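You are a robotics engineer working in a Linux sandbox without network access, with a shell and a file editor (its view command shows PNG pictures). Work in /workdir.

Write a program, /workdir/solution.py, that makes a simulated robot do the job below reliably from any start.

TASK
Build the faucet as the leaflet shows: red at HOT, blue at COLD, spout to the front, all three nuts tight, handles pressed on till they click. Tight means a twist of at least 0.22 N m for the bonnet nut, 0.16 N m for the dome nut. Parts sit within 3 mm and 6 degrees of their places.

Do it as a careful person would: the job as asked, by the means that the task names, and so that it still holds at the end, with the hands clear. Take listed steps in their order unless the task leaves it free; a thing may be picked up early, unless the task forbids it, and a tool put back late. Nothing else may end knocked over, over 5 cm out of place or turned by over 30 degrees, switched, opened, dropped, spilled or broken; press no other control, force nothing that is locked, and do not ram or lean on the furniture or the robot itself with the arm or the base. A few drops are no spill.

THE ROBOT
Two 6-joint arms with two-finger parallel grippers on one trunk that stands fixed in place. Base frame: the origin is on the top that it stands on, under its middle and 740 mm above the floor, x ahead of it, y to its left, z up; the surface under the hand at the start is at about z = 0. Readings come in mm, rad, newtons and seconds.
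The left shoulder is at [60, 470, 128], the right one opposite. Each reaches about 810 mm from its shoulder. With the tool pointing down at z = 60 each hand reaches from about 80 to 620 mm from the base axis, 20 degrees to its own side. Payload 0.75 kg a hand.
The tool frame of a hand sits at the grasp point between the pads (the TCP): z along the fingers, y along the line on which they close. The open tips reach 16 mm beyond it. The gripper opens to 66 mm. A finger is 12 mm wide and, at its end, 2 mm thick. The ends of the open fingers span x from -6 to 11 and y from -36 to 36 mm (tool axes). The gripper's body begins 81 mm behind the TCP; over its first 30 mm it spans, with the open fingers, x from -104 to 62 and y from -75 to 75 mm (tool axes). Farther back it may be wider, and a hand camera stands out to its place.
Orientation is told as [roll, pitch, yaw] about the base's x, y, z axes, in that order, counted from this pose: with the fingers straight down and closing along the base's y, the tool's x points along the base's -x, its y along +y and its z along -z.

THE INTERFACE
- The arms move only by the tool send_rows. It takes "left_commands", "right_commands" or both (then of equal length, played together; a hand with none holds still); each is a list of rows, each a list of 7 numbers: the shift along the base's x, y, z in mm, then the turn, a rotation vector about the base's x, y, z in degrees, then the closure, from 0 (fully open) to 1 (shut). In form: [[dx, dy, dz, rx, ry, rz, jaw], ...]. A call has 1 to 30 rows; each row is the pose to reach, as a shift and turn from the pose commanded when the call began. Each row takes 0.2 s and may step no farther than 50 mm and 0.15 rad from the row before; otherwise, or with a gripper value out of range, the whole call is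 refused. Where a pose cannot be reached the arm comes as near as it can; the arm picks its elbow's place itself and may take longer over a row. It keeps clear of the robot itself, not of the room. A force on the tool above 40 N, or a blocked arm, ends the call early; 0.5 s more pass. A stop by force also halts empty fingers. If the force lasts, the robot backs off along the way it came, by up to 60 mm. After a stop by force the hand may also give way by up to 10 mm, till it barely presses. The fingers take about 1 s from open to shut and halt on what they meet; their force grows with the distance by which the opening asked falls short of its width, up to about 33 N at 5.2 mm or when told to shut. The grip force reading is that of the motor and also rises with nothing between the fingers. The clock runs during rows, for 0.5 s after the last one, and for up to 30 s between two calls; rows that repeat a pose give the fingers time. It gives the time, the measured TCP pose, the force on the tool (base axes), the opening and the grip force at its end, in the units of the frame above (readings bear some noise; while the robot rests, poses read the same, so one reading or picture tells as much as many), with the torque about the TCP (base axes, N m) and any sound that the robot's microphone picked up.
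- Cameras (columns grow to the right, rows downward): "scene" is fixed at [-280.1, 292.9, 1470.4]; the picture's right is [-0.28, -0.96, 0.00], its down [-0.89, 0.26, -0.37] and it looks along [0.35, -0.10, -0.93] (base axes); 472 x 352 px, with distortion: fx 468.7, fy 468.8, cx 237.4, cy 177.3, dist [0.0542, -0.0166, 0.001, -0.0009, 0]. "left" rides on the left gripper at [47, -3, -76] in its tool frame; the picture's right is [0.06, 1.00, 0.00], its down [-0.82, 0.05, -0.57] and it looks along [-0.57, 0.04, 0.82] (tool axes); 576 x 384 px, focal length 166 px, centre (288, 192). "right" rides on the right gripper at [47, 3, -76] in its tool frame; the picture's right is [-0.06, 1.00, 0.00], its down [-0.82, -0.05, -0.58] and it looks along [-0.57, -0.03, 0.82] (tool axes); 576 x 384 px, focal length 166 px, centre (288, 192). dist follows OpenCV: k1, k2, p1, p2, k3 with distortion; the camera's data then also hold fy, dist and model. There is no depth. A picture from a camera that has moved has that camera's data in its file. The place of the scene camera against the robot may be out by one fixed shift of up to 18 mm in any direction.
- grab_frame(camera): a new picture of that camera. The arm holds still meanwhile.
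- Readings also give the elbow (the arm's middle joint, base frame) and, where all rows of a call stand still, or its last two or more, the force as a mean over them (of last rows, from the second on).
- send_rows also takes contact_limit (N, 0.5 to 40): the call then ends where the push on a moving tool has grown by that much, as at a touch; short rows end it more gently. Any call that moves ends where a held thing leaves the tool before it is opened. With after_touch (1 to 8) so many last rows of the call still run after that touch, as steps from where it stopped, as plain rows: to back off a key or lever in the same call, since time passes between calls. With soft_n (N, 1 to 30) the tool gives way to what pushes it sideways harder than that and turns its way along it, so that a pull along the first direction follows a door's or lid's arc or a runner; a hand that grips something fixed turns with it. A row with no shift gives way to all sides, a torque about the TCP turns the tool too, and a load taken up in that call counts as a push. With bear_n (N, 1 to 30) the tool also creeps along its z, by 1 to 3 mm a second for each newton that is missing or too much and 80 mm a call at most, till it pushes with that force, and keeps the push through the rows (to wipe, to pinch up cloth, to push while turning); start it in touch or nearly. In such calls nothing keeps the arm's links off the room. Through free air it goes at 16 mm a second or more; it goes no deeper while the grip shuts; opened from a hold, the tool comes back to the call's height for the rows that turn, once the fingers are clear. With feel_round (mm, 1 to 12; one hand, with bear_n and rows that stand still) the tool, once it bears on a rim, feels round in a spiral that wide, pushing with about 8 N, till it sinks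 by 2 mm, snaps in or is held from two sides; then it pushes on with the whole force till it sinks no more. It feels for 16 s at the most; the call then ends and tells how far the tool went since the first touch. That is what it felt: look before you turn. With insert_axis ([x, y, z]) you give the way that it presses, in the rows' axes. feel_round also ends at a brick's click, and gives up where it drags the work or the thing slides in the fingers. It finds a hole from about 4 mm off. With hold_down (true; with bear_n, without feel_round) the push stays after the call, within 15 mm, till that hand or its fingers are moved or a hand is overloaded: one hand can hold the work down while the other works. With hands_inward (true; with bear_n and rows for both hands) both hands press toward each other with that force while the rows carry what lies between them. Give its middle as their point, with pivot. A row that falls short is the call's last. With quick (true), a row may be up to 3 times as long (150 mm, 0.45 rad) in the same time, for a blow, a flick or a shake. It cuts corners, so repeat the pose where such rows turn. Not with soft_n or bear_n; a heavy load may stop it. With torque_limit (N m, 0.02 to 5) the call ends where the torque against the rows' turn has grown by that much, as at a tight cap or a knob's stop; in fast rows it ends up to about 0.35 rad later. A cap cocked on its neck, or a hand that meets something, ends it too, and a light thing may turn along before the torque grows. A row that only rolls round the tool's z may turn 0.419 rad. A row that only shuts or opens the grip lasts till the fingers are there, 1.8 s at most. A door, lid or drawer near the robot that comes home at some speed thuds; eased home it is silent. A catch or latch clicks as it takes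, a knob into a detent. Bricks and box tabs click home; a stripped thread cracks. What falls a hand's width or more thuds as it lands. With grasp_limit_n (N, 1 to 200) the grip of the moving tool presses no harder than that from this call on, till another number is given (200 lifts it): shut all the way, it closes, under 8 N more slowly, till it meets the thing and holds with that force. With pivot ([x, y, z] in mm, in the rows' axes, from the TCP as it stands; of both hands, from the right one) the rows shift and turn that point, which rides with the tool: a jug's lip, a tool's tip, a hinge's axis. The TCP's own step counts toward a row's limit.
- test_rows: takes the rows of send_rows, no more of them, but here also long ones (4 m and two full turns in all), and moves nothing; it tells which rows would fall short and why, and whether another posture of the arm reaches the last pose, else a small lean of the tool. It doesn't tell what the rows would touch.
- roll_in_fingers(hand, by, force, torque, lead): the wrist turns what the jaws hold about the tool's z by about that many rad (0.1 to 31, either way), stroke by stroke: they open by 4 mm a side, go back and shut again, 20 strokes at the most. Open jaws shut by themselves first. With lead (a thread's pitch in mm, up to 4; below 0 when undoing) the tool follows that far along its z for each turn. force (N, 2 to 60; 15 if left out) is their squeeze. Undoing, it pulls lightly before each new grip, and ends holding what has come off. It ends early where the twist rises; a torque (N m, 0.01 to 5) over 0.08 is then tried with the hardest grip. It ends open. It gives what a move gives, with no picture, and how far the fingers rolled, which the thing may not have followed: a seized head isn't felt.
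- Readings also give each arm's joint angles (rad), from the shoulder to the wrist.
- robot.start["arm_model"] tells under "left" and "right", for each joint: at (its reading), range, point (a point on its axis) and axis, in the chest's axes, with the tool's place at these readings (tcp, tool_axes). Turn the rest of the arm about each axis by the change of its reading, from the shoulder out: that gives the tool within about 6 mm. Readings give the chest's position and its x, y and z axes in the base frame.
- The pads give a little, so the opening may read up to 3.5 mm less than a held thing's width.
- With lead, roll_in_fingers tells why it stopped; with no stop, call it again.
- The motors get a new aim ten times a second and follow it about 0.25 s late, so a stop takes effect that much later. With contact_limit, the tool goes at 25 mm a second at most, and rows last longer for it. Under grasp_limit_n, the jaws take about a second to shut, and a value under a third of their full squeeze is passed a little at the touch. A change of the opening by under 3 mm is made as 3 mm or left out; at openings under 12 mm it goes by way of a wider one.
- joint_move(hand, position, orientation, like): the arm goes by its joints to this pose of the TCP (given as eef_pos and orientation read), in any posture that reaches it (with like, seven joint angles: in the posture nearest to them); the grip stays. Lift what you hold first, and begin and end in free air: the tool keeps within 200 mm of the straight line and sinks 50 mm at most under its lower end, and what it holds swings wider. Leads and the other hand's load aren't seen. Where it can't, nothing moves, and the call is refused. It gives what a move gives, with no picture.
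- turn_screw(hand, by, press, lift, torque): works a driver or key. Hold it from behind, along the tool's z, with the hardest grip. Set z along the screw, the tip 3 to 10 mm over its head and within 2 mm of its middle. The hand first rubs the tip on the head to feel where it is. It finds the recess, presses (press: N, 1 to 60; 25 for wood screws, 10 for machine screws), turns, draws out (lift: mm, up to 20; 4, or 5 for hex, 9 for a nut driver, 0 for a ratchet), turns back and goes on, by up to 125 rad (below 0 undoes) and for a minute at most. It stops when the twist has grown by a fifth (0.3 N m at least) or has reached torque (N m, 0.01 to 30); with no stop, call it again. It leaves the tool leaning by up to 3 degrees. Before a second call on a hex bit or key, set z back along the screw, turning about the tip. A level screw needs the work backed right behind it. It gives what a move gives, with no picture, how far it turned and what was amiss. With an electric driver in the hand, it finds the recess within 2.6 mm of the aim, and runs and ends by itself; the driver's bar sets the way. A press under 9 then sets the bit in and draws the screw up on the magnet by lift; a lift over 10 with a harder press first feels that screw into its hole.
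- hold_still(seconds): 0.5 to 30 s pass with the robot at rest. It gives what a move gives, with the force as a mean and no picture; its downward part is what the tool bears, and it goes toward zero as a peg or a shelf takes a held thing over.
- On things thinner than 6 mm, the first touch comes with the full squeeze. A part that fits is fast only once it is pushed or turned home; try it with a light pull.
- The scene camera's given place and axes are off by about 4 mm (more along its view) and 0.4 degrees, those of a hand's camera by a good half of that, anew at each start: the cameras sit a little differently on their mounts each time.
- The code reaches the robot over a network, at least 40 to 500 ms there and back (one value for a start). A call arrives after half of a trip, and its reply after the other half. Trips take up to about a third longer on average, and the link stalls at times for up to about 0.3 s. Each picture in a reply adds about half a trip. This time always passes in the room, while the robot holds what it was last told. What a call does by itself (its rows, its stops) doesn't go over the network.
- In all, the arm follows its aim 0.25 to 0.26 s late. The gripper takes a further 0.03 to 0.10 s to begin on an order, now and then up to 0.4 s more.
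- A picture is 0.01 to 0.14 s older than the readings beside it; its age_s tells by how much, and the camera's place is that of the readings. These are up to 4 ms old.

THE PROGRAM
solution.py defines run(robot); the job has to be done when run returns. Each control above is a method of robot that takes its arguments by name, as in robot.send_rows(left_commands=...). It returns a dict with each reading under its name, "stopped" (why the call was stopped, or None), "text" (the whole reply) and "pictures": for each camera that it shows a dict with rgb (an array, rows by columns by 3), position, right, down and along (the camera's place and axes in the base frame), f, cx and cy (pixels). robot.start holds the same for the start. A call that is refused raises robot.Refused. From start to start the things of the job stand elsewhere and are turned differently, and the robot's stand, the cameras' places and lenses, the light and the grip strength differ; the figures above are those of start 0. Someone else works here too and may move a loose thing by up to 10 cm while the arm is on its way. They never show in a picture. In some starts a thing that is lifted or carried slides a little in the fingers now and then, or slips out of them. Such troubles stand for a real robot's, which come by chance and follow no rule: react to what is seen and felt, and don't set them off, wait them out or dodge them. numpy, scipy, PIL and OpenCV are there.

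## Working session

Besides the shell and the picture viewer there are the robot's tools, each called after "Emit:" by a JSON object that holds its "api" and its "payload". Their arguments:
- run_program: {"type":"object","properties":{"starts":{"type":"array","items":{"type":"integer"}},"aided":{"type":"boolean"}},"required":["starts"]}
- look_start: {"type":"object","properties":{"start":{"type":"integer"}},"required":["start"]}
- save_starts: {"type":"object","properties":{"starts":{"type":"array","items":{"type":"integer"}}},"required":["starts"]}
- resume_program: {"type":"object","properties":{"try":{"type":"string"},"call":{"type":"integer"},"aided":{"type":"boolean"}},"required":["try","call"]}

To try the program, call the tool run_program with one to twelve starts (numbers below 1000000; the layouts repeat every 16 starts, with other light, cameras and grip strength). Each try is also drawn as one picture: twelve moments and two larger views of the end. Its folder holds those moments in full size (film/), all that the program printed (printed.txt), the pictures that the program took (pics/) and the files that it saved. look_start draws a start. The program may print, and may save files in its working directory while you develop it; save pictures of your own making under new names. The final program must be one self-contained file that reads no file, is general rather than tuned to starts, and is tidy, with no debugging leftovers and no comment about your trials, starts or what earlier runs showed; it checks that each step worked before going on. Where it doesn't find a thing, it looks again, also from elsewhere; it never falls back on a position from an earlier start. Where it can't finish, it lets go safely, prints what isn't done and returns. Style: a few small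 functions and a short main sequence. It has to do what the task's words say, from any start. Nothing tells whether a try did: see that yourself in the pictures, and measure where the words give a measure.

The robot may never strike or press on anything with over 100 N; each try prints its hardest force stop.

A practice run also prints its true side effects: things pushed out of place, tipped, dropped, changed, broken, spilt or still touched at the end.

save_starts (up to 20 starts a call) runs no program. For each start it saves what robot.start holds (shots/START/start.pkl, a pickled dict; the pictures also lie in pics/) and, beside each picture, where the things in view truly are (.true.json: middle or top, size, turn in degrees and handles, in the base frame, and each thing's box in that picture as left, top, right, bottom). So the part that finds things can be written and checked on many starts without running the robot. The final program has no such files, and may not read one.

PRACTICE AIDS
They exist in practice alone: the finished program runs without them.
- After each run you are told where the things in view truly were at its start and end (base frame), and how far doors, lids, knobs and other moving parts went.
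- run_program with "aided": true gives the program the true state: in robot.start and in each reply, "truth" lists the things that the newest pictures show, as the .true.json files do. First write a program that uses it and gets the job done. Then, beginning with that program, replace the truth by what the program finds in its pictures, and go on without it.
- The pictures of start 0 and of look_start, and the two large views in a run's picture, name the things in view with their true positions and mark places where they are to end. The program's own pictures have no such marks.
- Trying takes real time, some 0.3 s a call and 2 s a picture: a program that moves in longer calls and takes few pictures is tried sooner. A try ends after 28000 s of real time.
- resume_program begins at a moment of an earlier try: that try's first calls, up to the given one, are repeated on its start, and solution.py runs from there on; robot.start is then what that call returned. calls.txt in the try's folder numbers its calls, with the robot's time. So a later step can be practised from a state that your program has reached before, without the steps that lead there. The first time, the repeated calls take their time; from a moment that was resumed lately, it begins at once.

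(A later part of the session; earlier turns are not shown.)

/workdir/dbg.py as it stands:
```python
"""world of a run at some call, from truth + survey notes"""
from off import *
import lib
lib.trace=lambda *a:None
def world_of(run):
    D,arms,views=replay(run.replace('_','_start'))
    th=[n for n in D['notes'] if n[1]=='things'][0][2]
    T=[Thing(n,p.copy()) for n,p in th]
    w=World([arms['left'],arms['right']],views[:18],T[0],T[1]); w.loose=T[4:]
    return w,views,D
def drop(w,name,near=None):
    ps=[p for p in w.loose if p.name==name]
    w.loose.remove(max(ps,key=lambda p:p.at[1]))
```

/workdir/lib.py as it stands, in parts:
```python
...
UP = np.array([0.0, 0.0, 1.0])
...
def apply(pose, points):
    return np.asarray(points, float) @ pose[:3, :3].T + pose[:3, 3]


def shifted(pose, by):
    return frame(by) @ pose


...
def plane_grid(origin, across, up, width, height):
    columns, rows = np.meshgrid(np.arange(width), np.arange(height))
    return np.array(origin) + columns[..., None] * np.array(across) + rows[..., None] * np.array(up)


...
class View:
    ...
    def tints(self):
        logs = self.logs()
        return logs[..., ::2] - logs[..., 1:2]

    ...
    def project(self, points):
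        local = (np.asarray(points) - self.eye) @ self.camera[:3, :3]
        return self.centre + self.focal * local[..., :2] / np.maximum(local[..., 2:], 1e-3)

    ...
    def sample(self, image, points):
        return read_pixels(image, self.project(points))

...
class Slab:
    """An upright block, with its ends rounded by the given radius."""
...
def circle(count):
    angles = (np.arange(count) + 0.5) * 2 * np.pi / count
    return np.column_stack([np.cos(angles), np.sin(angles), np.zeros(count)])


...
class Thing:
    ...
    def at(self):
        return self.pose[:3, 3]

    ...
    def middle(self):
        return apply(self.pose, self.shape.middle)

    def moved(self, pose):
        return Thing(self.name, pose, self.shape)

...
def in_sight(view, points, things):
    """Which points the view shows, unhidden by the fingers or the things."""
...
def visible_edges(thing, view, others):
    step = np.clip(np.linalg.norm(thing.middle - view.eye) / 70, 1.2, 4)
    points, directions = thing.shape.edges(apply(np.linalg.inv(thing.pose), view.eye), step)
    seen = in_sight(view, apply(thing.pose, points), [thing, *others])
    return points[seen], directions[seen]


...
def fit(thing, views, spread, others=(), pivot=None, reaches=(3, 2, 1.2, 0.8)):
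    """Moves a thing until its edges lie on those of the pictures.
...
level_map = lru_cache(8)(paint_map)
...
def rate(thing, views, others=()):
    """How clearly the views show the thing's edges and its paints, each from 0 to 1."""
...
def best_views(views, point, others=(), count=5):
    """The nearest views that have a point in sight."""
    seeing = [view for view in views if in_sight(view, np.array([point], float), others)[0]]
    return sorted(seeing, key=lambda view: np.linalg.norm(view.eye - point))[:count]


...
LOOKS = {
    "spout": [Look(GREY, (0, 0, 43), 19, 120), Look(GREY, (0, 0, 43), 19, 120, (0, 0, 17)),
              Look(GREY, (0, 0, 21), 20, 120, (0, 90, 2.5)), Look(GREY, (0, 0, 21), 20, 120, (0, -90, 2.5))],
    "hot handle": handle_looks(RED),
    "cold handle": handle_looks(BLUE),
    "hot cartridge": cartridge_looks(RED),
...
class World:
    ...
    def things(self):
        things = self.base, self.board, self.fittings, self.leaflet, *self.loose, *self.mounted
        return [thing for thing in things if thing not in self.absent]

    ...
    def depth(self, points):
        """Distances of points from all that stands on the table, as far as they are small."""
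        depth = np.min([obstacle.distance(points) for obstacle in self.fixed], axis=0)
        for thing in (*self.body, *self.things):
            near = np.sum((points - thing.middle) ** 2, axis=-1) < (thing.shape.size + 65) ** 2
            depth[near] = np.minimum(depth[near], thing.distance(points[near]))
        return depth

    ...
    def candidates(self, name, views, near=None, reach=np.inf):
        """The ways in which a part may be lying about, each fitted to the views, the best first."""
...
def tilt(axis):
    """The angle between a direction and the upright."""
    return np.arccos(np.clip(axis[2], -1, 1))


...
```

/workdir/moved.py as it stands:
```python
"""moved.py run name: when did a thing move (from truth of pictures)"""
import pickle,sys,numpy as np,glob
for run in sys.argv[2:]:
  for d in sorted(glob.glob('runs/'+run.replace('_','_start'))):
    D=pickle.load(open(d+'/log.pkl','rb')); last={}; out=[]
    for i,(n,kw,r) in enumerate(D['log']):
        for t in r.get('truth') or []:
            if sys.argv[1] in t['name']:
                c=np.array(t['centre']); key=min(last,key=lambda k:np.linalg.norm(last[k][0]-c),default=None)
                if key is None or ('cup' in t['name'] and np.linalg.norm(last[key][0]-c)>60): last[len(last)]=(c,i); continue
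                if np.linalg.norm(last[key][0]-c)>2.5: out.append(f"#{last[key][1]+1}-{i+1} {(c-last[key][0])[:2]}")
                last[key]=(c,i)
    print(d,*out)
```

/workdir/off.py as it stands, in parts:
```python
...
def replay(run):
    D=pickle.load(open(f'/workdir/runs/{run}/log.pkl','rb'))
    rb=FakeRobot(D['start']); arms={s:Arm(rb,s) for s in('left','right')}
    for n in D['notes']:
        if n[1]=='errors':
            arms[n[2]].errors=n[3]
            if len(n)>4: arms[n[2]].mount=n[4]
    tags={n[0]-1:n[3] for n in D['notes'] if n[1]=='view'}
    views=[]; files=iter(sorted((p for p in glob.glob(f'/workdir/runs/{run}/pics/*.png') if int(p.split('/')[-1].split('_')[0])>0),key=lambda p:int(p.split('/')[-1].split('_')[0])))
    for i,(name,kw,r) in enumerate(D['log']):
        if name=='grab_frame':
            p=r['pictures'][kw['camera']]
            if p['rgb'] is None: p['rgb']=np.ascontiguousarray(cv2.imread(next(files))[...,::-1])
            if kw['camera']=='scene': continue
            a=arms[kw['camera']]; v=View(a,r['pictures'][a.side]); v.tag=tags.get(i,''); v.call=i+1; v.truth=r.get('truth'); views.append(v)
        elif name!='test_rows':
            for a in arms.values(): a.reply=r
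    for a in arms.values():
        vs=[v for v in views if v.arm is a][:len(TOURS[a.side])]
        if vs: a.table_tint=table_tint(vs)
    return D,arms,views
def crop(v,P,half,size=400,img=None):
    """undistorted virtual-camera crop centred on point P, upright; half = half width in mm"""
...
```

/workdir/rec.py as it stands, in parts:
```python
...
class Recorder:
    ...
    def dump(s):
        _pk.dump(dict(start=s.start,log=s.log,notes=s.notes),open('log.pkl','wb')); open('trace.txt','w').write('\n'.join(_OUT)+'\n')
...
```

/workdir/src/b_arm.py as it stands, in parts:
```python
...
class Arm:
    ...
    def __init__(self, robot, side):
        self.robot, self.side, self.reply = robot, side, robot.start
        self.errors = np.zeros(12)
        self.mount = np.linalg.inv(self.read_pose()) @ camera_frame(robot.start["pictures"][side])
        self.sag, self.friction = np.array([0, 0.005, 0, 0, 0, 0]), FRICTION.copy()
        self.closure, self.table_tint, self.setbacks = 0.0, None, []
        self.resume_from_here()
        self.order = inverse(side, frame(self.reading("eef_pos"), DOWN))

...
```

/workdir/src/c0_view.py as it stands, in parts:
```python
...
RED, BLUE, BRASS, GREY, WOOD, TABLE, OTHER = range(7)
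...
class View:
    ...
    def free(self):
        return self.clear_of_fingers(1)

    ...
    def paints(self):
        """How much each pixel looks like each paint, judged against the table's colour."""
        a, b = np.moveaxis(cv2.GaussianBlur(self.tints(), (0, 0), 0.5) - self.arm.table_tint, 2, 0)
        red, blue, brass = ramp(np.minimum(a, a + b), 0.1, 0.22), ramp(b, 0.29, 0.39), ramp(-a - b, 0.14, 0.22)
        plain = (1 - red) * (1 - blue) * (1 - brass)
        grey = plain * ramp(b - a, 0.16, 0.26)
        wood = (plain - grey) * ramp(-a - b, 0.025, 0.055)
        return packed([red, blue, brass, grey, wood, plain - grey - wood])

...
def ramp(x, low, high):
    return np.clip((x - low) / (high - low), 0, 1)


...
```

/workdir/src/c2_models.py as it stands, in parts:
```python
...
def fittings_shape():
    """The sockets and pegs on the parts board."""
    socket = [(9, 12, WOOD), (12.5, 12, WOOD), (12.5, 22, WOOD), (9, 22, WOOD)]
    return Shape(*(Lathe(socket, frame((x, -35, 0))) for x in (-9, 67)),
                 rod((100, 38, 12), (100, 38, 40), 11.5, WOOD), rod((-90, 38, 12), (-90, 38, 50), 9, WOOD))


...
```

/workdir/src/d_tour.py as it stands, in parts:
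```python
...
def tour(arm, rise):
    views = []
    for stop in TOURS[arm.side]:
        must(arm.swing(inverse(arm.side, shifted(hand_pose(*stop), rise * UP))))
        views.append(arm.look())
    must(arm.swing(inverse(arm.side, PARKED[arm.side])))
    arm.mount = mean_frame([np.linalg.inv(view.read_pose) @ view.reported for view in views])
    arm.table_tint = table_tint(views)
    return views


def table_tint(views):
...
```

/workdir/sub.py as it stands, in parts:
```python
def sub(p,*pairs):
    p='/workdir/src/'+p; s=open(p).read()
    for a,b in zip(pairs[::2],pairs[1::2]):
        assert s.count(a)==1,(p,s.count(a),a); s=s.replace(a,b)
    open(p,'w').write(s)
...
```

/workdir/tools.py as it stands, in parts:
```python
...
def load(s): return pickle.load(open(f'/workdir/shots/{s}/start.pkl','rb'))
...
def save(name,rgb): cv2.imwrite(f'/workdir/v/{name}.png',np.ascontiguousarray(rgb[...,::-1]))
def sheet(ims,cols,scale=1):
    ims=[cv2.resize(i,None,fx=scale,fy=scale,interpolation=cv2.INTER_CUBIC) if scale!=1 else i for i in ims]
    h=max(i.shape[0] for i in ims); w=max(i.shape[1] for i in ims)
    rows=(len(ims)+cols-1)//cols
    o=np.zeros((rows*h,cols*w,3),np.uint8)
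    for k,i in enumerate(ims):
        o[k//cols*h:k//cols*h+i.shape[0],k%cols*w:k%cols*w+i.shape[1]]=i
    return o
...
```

View /workdir/v/t1.png

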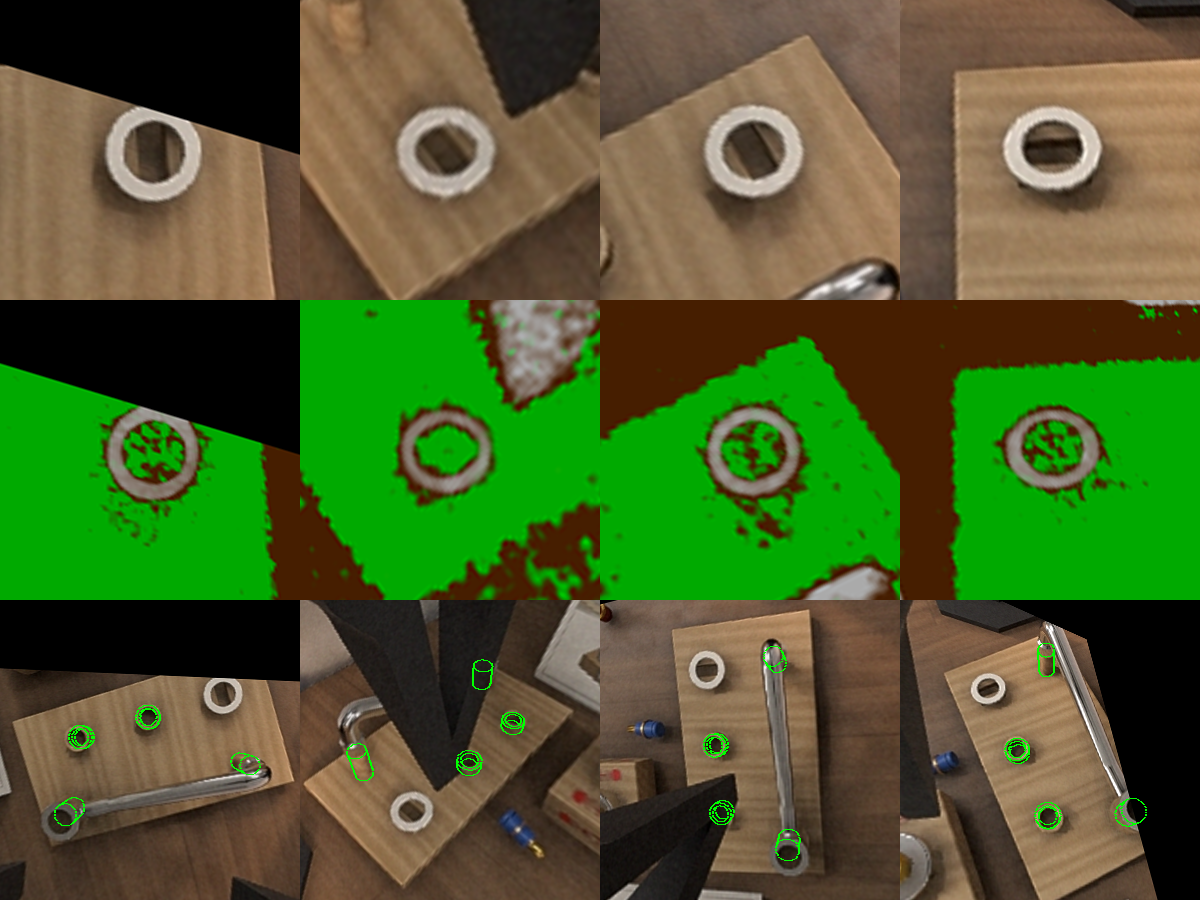

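```bash
cd /workdir && cat > /tmp/d5.py <<'EOF'
from dbg import *
ims=[]
for run in ('023_48','023_75','023_70'):
    w,views,D=world_of(run)
    ring=[t for t in w.loose if 'ring' in t.name][0]; loc=apply(np.linalg.inv(w.board.pose),ring.at); print(loc)
    n=[n for n in D['notes'] if n[1]=='fit' and n[2]=='held' and n[4]=='bearing ring'][0][3]
    vs=sorted([v for v in views if v.call>n and in_sight(v,ring.at[None],[])[0]],key=lambda v:np.linalg.norm(v.eye-ring.at))[:3]+[v for v in views if v.call==n]
    for v in vs:
        G=apply(w.board.pose,plane_grid(loc*[1,1,0]+[-40,40,20],[.2,0,0],[0,-.2,0],400,400))
        im=cv2.remap(v.rgb,v.project(G).astype(np.float32),None,cv2.INTER_CUBIC); im=np.clip(im*1.3,0,255).astype(np.uint8)
        for k in range(0,400,50): im[k,::8]=(0,255,0); im[::8,k]=(0,255,0)
        ims.append(cv2.resize(im,(300,300),interpolation=cv2.INTER_AREA)); print(v.call,apply(np.linalg.inv(w.board.pose),v.eye)-loc)
save('t1',sheet(ims,4,1))
EOF
./py /tmp/d5.py
```

```text
[-89.8 -34.8  20. ]
613 [  -2.8 -305.2  222.1]
383 [ -61.6 -344.9  144.2]
628 [  41.9 -278.3  260.1]
362 [-31.1 -33.6 127.9]
[-90.3 -34.9  20.2]
612 [ 124.8 -151.8  176.6]
605 [ 123.9 -152.6  198.1]
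600 [ 125.4 -152.4  212.2]
338 [-30.5 -39.4 131.8]
[-90.  -34.6  20. ]
476 [ 167.3 -254.1  159.7]
465 [ 167.8 -254.8  204.3]
459 [ 173.6 -286.9  182.9]
439 [-24.4 -42.2 133. ]
```

View /workdir/v/t1.png

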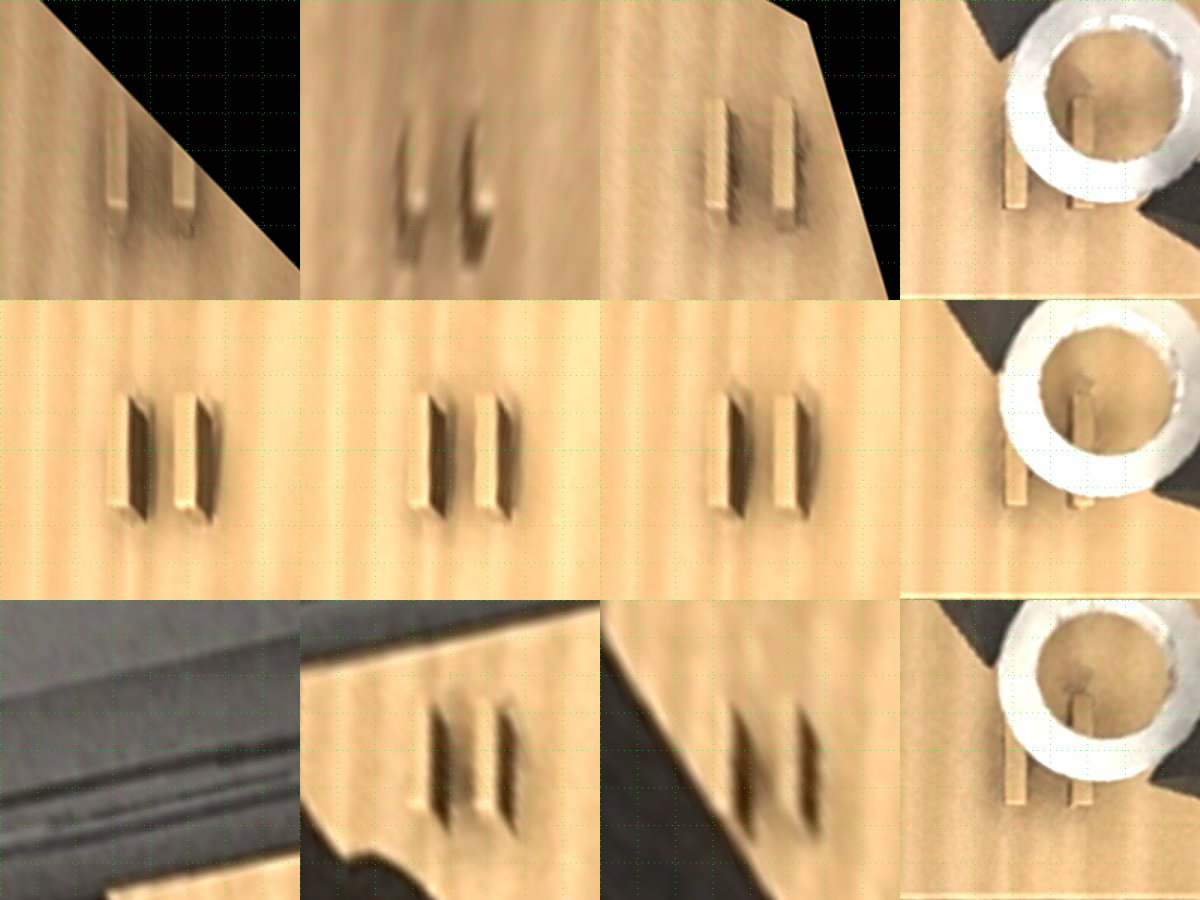

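```bash
cd /workdir && cat > /tmp/d6.py <<'EOF'
from dbg import *
np.set_printoptions(precision=2)
for d in sorted(glob.glob('runs/02[13]*')):
    run=d.split('/')[1]
    D,arms,views=replay(run); views=views[:18]
    th=[n for n in D['notes'] if n[1]=='things']
    if not th: continue
    T=[Thing(n,p.copy()) for n,p in th[0][2]]
    def tint(P,vs):
        o=np.concatenate([(v.sample(v.tints(),P)-v.arm.table_tint)[in_sight(v,P+0.5*UP,T[:2])] for v in vs]); return np.median(o,axis=0)
    ring=apply(T[1].pose,16*circle(24)+[-90,-35,24]); vs=best_views([v for v in views if v.arm.side=='left'],ring.mean(0),[],3)
    leaf=apply(T[3].pose,plane_grid([20,-150,0],[0,10,0],[10,0,0],30,10).reshape(-1,3))
    wood=apply(T[1].pose,plane_grid([-40,-10,12],[0,3,0],[10,0,0],8,10).reshape(-1,3))
    L=[v for v in views if v.arm.side=='left']; R=[v for v in views if v.arm.side=='right']
    r,l,l2,wd=tint(ring,vs),tint(leaf,L),tint(leaf,R),tint(wood,L)
    print(run,'table',arms['left'].table_tint,'ring',r,'%.2f'%(r[1]-r[0]),'leaf',l,'%.2f %.2f'%(l[1]-l[0],l2[1]-l2[0]),'wood',wd,'%.3f'%-wd.sum())
EOF
./py /tmp/d6.py
```

```text
021_start48 table [ 0.21 -0.18] ring [-0.17  0.15] 0.32 leaf [-0.16  0.14] 0.30 0.34 wood [-0.03 -0.07] 0.096
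021_start51 table [ 0.19 -0.19] ring [-0.17  0.15] 0.33 leaf [-0.15  0.14] 0.30 0.34 wood [-0.03 -0.06] 0.090
021_start53 table [ 0.25 -0.25] ring [-0.2   0.19] 0.38 leaf [-0.18  0.18] 0.37 0.40 wood [-0.03 -0.05] 0.077
021_start54 table [ 0.24 -0.23] ring [-0.17  0.15] 0.33 leaf [-0.16  0.15] 0.31 0.35 wood [-0.02 -0.06] 0.088
021_start55 table [ 0.15 -0.2 ] ring [-0.15  0.16] 0.31 leaf [-0.14  0.14] 0.28 0.36 wood [-0.02 -0.05] 0.065
021_start56 table [ 0.16 -0.11] ring [-0.14  0.11] 0.25 leaf [-0.13  0.1 ] 0.23 0.35 wood [ 0.   -0.09] 0.086
021_start57 table [ 0.18 -0.19] ring [-0.16  0.14] 0.30 leaf [-0.15  0.13] 0.28 0.35 wood [-0.01 -0.08] 0.090
021_start58 table [ 0.17 -0.16] ring [-0.15  0.13] 0.28 leaf [-0.14  0.12] 0.26 0.35 wood [-0.01 -0.08] 0.088
021_start59 table [ 0.22 -0.22] ring [-0.17  0.15] 0.32 leaf [-0.16  0.14] 0.30 0.34 wood [-0.03 -0.07] 0.091
021_start61 table [ 0.19 -0.19] ring [-0.18  0.17] 0.34 leaf [-0.15  0.14] 0.30 0.35 wood [-0.02 -0.05] 0.074
021_start62 table [ 0.17 -0.18] ring [-0.17  0.14] 0.31 leaf [-0.15  0.13] 0.29 0.34 wood [-0.02 -0.07] 0.094
021_start63 table [ 0.18 -0.19] ring [-0.18  0.16] 0.34 leaf [-0.16  0.15] 0.31 0.34 wood [-0.04 -0.05] 0.085
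023_start48 table [ 0.21 -0.18] ring [-0.17  0.15] 0.32 leaf [-0.16  0.14] 0.30 0.34 wood [-0.03 -0.07] 0.096
023_start56 table [ 0.17 -0.13] ring [-0.15  0.13] 0.28 leaf [-0.14  0.12] 0.26 0.35 wood [-0.01 -0.07] 0.076
023_start64 table [ 0.18 -0.18] ring [-0.17  0.14] 0.31 leaf [-0.16  0.14] 0.30 0.34 wood [-0.03 -0.07] 0.099
023_start66 table [ 0.21 -0.22] ring [-0.19  0.19] 0.38 leaf [-0.21  0.22] 0.43 0.48 wood [-0.04 -0.02] 0.056
023_start68 table [ 0.16 -0.11] ring [-0.15  0.12] 0.26 leaf [-0.13  0.11] 0.24 0.33 wood [-0.01 -0.09] 0.094
023_start70 table [ 0.17 -0.18] ring [-0.14  0.13] 0.27 leaf [-0.13  0.11] 0.23 0.36 wood [ 0.01 -0.1 ] 0.092
023_start71 table [ 0.18 -0.2 ] ring [-0.15  0.14] 0.29 leaf [-0.14  0.12] 0.26 0.35 wood [-0.01 -0.07] 0.088
023_start73 table [ 0.18 -0.16] ring [-0.13  0.1 ] 0.23 leaf [-0.13  0.1 ] 0.23 0.33 wood [ 0.01 -0.1 ] 0.093
023_start74 table [ 0.17 -0.22] ring [-0.17  0.16] 0.33 leaf [-0.16  0.15] 0.31 0.35 wood [-0.03 -0.07] 0.096
023_start75 table [ 0.19 -0.21] ring [-0.18  0.16] 0.35 leaf [-0.14  0.13] 0.27 0.38 wood [-0.01 -0.07] 0.080
023_start78 table [ 0.14 -0.15] ring [-0.14  0.15] 0.29 leaf [-0.15  0.14] 0.29 0.35 wood [-0.02 -0.06] 0.080
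023_start79 table [ 0.17 -0.17] ring [-0.18  0.16] 0.33 leaf [-0.17  0.15] 0.32 0.35 wood [-0.04 -0.04] 0.074
```

```bash
cd /workdir && cat > /tmp/e3.py <<'EOF'
from sub import *
sub('c0_view.py','grey = plain * ramp(b - a, 0.16, 0.26)','grey = plain * ramp((b - a) / self.arm.white, 0.48, 0.76)')
sub('b_arm.py','self.closure, self.table_tint, self.setbacks = 0.0, None, []','self.closure, self.table_tint, self.white, self.setbacks = 0.0, None, None, []')
sub('d_tour.py','''    arm.table_tint = table_tint(views)
''','''    arm.table_tint = table_tint(views)
    arm.white = white_level(views)
''')
open('/workdir/src/d_tour.py','a').write('''def white_level(views):
    """How much bluer than the table the colourless things are in this light."""
    a, b = np.concatenate([view.tints()[::4, ::4][view.free[::4, ::4] > 0] - view.arm.table_tint for view in views]).T
    return np.median((b - a)[(b - a > 0.17) & (np.abs(a + b) < 0.06)])


''')
sub('c2_models.py','''"""The sockets and pegs on the parts board."""''','''"""The sockets, bars and pegs on the parts board."""''',
'''for x in (-9, 67)),
''','''for x in (-9, 67)), *(Slab((x, -35, 16), (6, 30, 8), WOOD) for x in (-99, -81)),
''')
EOF
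./py /tmp/e3.py; tail -c 700 src/d_tour.py; sed -i 's/if vs: a.table_tint=table_tint(vs)/if vs: a.table_tint=table_tint(vs); a.white=white_level(vs)/' off.py; ./build.sh rec.py; cat > /tmp/d7.py <<'EOF'
from dbg import *
for d in sorted(glob.glob('runs/023*')):
    D,arms,views=replay(d.split('/')[1]); print(d,'%.2f %.2f'%(arms['left'].white,arms['right'].white),end='; ')
EOF
./py /tmp/d7.py
```

```text
    return views


def table_tint(views):
    grid = plane_grid([120, 300, 0], [0, -10, 0], [10, 0, 0], 50, 38).reshape(-1, 3)
    tints = np.concatenate([view.sample(view.tints(), grid[view.sample(view.free, grid) > 0]) for view in views])
    tint = np.median(tints, axis=0)
    for _ in range(4):
        tint = np.median(tints[np.linalg.norm(tints - tint, axis=1) < 0.06], axis=0)
    return tint


def white_level(views):
    """How much bluer than the table the colourless things are in this light."""
    a, b = np.concatenate([view.tints()[::4, ::4][view.free[::4, ::4] > 0] - view.arm.table_tint for view in views]).T
    return np.median((b - a)[(b - a > 0.17) & (np.abs(a + b) < 0.06)])


runs/023_start48 0.30 0.35; runs/023_start56 0.26 0.35; runs/023_start64 0.30 0.34; runs/023_start66 0.34 0.45; runs/023_start68 0.25 0.34; runs/023_start70 0.23 0.36; runs/023_start71 0.26 0.35; runs/023_start73 0.23 0.32; runs/023_start74 0.30 0.35; runs/023_start75 0.26 0.36; runs/023_start78 0.29 0.35; runs/023_start79 0.32 0.35; 
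```

```bash
cd /workdir && cat > det2.py <<'EOF'
"""true/false candidate scores of the survey in recorded runs -> /tmp/det_<tag>.pkl"""
from dbg import *
import sys
out=[]
for run in sys.argv[2:]:
    w,views,D=world_of(run); views=views[:18]; w.loose=[]
    T={}
    for v in views:
        for t in v.truth: T[t['name'],tuple(t['centre'])]=t
    off=[t['centre'] for t in T.values() if t['name']=='faucet base'][0][:2]-w.base.at[:2]
    for name in LOOKS:
        tr=[t for t in T.values() if t['name'].endswith(name)]; found=[]; c=w.candidates(name,views)
        for t in tr:
            near=[p for p in c if np.linalg.norm(p.middle[:2]+off-t['centre'][:2])<14]
            out.append((run,name,True,near[0].score if near else (0,0),round(np.degrees(tilt(near[0].axis))) if near else -1,t['tilt'])); found+=near[:1]
        for p in [p for p in c if all(np.linalg.norm(p.middle[:2]+off-t['centre'][:2])>30 for t in tr)][:2]:
            out.append((run,name,False,p.score,round(np.degrees(tilt(p.axis))),p.middle.round()))
        w.loose+=found
    level_map.cache_clear()
pickle.dump(out,open(f'/tmp/det_{sys.argv[1]}.pkl','wb'))
EOF
cat > det3.py <<'EOF'
import pickle,glob,numpy as np
O=sum((pickle.load(open(f,'rb')) for f in glob.glob('/tmp/det_*.pkl')),[])
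for name in sorted({o[1].replace('hot ','').replace('cold ','') for o in O}):
    R=[o for o in O if o[1].endswith(name)]
    print(name)
    for tr in (True,False):
        S=sorted([o for o in R if o[2]==tr],key=lambda o:np.prod(o[3])*(1 if tr else -1))[:5]
        print('   ',tr,' | '.join(f"{o[0]} {o[3][0]:.2f}/{o[3][1]:.2f}={np.prod(o[3]):.2f} t{o[4]} {o[5]}" for o in S))
    print('    wrong tilt',[(o[0],o[4],o[5]) for o in R if o[2] and abs(o[4]-o[5])>12])
EOF
time ( ./py det2.py a $(ls runs | grep 023_ | sed 's/start//') & ./py det2.py b $(ls runs | grep 021_ | sed 's/start//') ; wait ); ./py det3.py
```

```text
bearing ring
    True 023_73 0.92/0.86=0.79 t0 0 | 021_56 0.91/0.88=0.80 t0 0 | 023_71 0.91/0.90=0.81 t0 0 | 021_55 0.91/0.90=0.82 t0 0 | 021_51 0.92/0.90=0.82 t0 0
    False 021_58 0.70/0.78=0.55 t0 [ 596. -113.    2.] | 023_74 0.71/0.71=0.50 t0 [ 595. -112.    2.] | 023_73 0.66/0.76=0.50 t0 [125.  72.   2.] | 023_56 0.68/0.73=0.49 t0 [ 652. -147.    2.] | 021_57 0.70/0.70=0.49 t0 [586. -69.   2.]
    wrong tilt []
bell cover
    True 023_66 0.70/0.89=0.62 t0 0 | 021_56 0.66/0.96=0.63 t0 0 | 021_56 0.72/0.95=0.68 t0 0 | 023_79 0.73/0.96=0.71 t0 0 | 023_71 0.77/0.92=0.71 t0 0
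    False 021_55 0.54/0.99=0.54 t106 [531. 312.  22.] | 021_53 0.55/0.96=0.53 t106 [531. 208.  23.] | 021_59 0.52/0.99=0.52 t105 [526. 340.  22.] | 023_66 0.52/0.99=0.51 t107 [531. 400.  22.] | 023_75 0.51/0.99=0.50 t104 [155. 421.  23.]
    wrong tilt []
bonnet nut
    True 021_56 0.85/0.64=0.55 t0 0 | 021_54 0.82/0.68=0.56 t0 0 | 023_66 0.82/0.69=0.57 t0 0 | 023_70 0.85/0.68=0.58 t0 0 | 021_58 0.82/0.71=0.58 t0 0
    False 023_48 0.72/0.93=0.66 t89 [-13. 383.  17.] | 021_48 0.70/0.93=0.65 t90 [-13. 383.  17.] | 023_66 0.64/0.65=0.42 t180 [ 30. 335.   8.] | 021_48 0.49/0.79=0.38 t92 [ 12. 335.  17.] | 023_64 0.47/0.82=0.38 t90 [ 13. 332.  17.]
    wrong tilt []
cartridge
    True 021_54 0.58/0.47=0.28 t0 0 | 023_66 0.56/0.49=0.28 t0 0 | 021_53 0.64/0.44=0.28 t0 0 | 021_56 0.71/0.40=0.28 t0 0 | 023_56 0.72/0.42=0.30 t0 0
    False 021_59 0.59/0.32=0.19 t0 [146.  47.  24.] | 021_59 0.58/0.33=0.19 t0 [145.  47.  24.] | 021_54 0.46/0.34=0.15 t102 [ 458. -234.    9.] | 021_55 0.43/0.30=0.13 t104 [387.  22.  48.] | 023_71 0.45/0.28=0.13 t103 [385.  23.  49.]
    wrong tilt []
dome nut
    True 021_55 0.75/0.90=0.67 t0 0 | 021_59 0.76/0.92=0.70 t0 0 | 023_71 0.76/0.92=0.70 t0 0 | 021_62 0.77/0.91=0.70 t0 0 | 021_48 0.77/0.92=0.71 t0 0
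    False 023_70 0.50/0.99=0.49 t0 [ 223. -263.   11.] | 021_54 0.47/1.00=0.47 t0 [ 282. -266.   11.] | 023_79 0.49/0.95=0.46 t0 [ 450. -335.   11.] | 023_66 0.60/0.77=0.46 t0 [  9. 337.  11.] | 021_59 0.46/1.00=0.46 t0 [531. 342.  11.]
    wrong tilt []
handle
    True 023_66 0.73/0.80=0.59 t0 0 | 021_54 0.77/0.80=0.61 t0 0 | 023_66 0.74/0.83=0.61 t0 0 | 023_70 0.79/0.80=0.63 t0 0 | 021_58 0.77/0.82=0.63 t0 0
    False 021_62 0.39/0.52=0.20 t61 [479. 426.  16.] | 023_78 0.40/0.42=0.17 t63 [485. 428.  17.] | 023_73 0.38/0.42=0.16 t62 [295. 310.  15.] | 023_78 0.35/0.45=0.16 t63 [473. 423.  29.] | 021_62 0.36/0.44=0.16 t54 [472. 426.  28.]
    wrong tilt []
spout
    True 023_73 0.69/0.84=0.58 t0 0 | 021_54 0.66/0.91=0.61 t0 0 | 023_75 0.72/0.85=0.61 t0 0 | 023_70 0.70/0.86=0.61 t0 0 | 021_59 0.72/0.86=0.62 t0 0
    False 023_79 0.47/0.94=0.44 t81 [512. 633.  10.] | 023_74 0.44/0.98=0.43 t18 [281. 625.  38.] | 023_64 0.51/0.83=0.42 t15 [ 25. 397.  36.] | 023_75 0.42/0.98=0.41 t17 [292. 670.  38.] | 023_73 0.43/0.95=0.41 t0 [ 303. -272.   44.]
    wrong tilt []
real	7m43.247s
user	15m13.084s
sys	0m2.134s
```

```bash
cd /workdir && cat > /tmp/d8.py <<'EOF'
from dbg import *
w,views,D=world_of('023_48'); P=np.array([-13,383,17.])
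print([(t.name,t.at.round()) for t in w.loose if 'bonnet' in t.name])
vs=best_views(views[:18],P,w.things,4); print([v.eye.round() for v in vs], w.depth(P[None]))
ims=[crop(v,P,80,300)[0] for v in vs]
w,views,D=world_of('021_59'); P=np.array([146,47,24.]); vs=best_views(views[:18],P,w.things[:4],4)
ims+=[crop(v,P,60,300)[0] for v in vs]
save('t1',sheet(ims,4,1))
EOF
./py /tmp/d8.py
```

```text
[('bonnet nut', array([ 336., -153.,    0.])), ('bonnet nut', array([142.,  -8.,   0.]))]
[array([ 381., -151.,  306.])] [11.3]
```

View /workdir/v/t1.png

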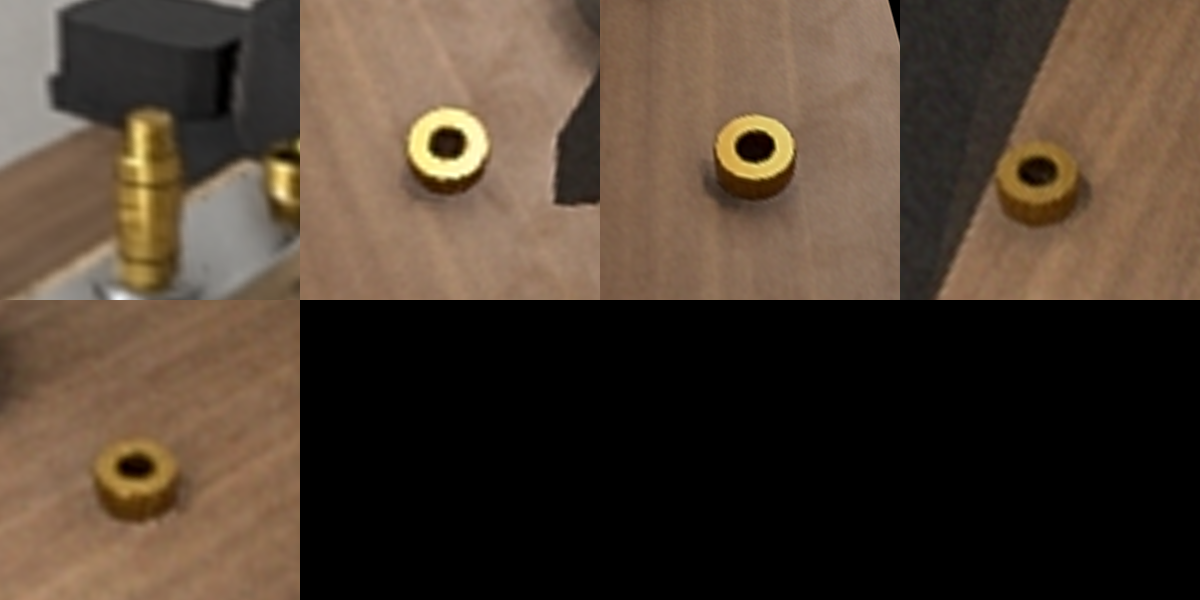

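```bash
cd /workdir && ./py moved.py 'faucet base' '021_*' '020_*' | grep '#'; cat > /tmp/d9.py <<'EOF'
from dbg import *
import sys
R=[]
for run in sys.argv[1:]:
    w,views,D=world_of(run); V={v.call:v for v in views}
    fits=[n for n in D['notes'] if n[1]=='fit']
    held=None
    for n in fits:
        if n[2]=='held': held=(n[4],np.linalg.inv(V[n[3]].tool)@n[5])
        if n[2]=='inspect': held=None
        if n[2]=='base' and (n[6][0]<0.62 or held and held[0]=='spout'):
            v=V[n[3]]; b=Thing('base',n[5]); o=[Thing(held[0],v.tool@held[1])] if held and v.gap<50 else []
            p,d=visible_edges(b,v,o)
            px=v.project(apply(b.pose,p))
            wrong=[rate(fit(b.moved(shifted(b.pose,s)),[v],[3,3,1.5,0,0,0.02],o,reaches=(5,3,2,1.2,.8)),[v],o)[0] for s in ((30,25,0),(-40,20,0),(20,-50,0))]
            print(run,n[3],held and held[0],'n',len(p),'score %.2f'%n[6][0],'wrong',np.round(wrong,2).tolist())
EOF
./py /tmp/d9.py 023_48 023_74 023_64 023_79 021_48 021_63 023_70
```

```text
runs/021_start54 #429-430 [-22.  15.]
runs/021_start55 #236-237 [-3.  1.]
runs/021_start56 #321-322 [26. -1.]
runs/021_start62 #190-191 [-3.  0.]
023_48 424 spout n 62 score 0.41 wrong [0.34, 0.27, 0.3]
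023_48 476 spout n 156 score 0.57 wrong [0.47, 0.4, 0.42]
023_48 481 spout n 104 score 0.49 wrong [0.4, 0.28, 0.27]
023_48 485 spout n 90 score 0.48 wrong [0.42, 0.31, 0.35]
023_48 520 spout n 178 score 0.62 wrong [0.43, 0.41, 0.43]
023_48 528 spout n 175 score 0.56 wrong [0.51, 0.42, 0.37]
023_48 536 spout n 132 score 0.60 wrong [0.37, 0.37, 0.31]
023_48 541 spout n 592 score 0.66 wrong [0.35, 0.33, 0.28]
023_74 387 spout n 158 score 0.71 wrong [0.31, 0.29, 0.32]
023_74 393 spout n 143 score 0.75 wrong [0.34, 0.36, 0.34]
023_74 401 spout n 138 score 0.71 wrong [0.35, 0.38, 0.3]
023_74 403 spout n 143 score 0.73 wrong [0.34, 0.34, 0.26]
023_74 407 spout n 69 score 0.63 wrong [0.27, 0.33, 0.22]
023_74 415 spout n 67 score 0.37 wrong [0.3, 0.23, 0.32]
023_74 487 spout n 130 score 0.70 wrong [0.29, 0.32, 0.33]
023_74 491 spout n 124 score 0.72 wrong [0.31, 0.37, 0.31]
023_74 495 spout n 114 score 0.72 wrong [0.3, 0.35, 0.38]
023_74 503 spout n 77 score 0.46 wrong [0.35, 0.38, 0.33]
023_64 416 spout n 148 score 0.57 wrong [0.35, 0.18, 0.28]
023_64 421 spout n 106 score 0.61 wrong [0.35, 0.31, 0.28]
023_64 424 spout n 104 score 0.61 wrong [0.35, 0.25, 0.27]
023_64 426 spout n 103 score 0.61 wrong [0.34, 0.26, 0.3]
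023_64 434 spout n 97 score 0.57 wrong [0.3, 0.32, 0.27]
023_64 439 spout n 581 score 0.70 wrong [0.27, 0.28, 0.31]
023_79 419 spout n 213 score 0.68 wrong [0.48, 0.4, 0.44]
023_79 425 spout n 179 score 0.53 wrong [0.43, 0.42, 0.31]
023_79 434 spout n 170 score 0.58 wrong [0.32, 0.36, 0.3]
023_79 439 spout n 394 score 0.73 wrong [0.27, 0.24, 0.32]
021_48 447 spout n 87 score 0.64 wrong [0.38, 0.42, 0.32]
021_48 452 spout n 151 score 0.75 wrong [0.42, 0.37, 0.43]
021_48 457 spout n 138 score 0.76 wrong [0.38, 0.44, 0.42]
021_48 459 spout n 157 score 0.72 wrong [0.37, 0.44, 0.44]
021_48 472 spout n 602 score 0.72 wrong [0.37, 0.27, 0.31]
021_63 405 spout n 192 score 0.75 wrong [0.54, 0.47, 0.45]
021_63 411 spout n 186 score 0.61 wrong [0.48, 0.42, 0.4]
021_63 417 spout n 179 score 0.57 wrong [0.49, 0.43, 0.39]
021_63 423 spout n 183 score 0.61 wrong [0.51, 0.43, 0.38]
021_63 433 spout n 162 score 0.59 wrong [0.39, 0.39, 0.36]
021_63 438 spout n 397 score 0.74 wrong [0.33, 0.3, 0.36]
023_70 494 spout n 146 score 0.70 wrong [0.43, 0.33, 0.33]
023_70 500 spout n 140 score 0.73 wrong [0.41, 0.24, 0.33]
023_70 506 spout n 146 score 0.74 wrong [0.42, 0.29, 0.33]
023_70 512 spout n 138 score 0.75 wrong [0.43, 0.3, 0.37]
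023_70 520 spout n 144 score 0.72 wrong [0.44, 0.21, 0.37]
023_70 525 spout n 381 score 0.74 wrong [0.37, 0.35, 0.23]Traceback (most recent call last):
  File "/workdir/moved.py", line 5, in <module>
    D=pickle.load(open(d+'/log.pkl','rb')); last={}; out=[]
                  ~~~~^^^^^^^^^^^^^^^^^^^
FileNotFoundError: [Errno 2] No such file or directory: 'runs/020_start0/log.pkl'
```

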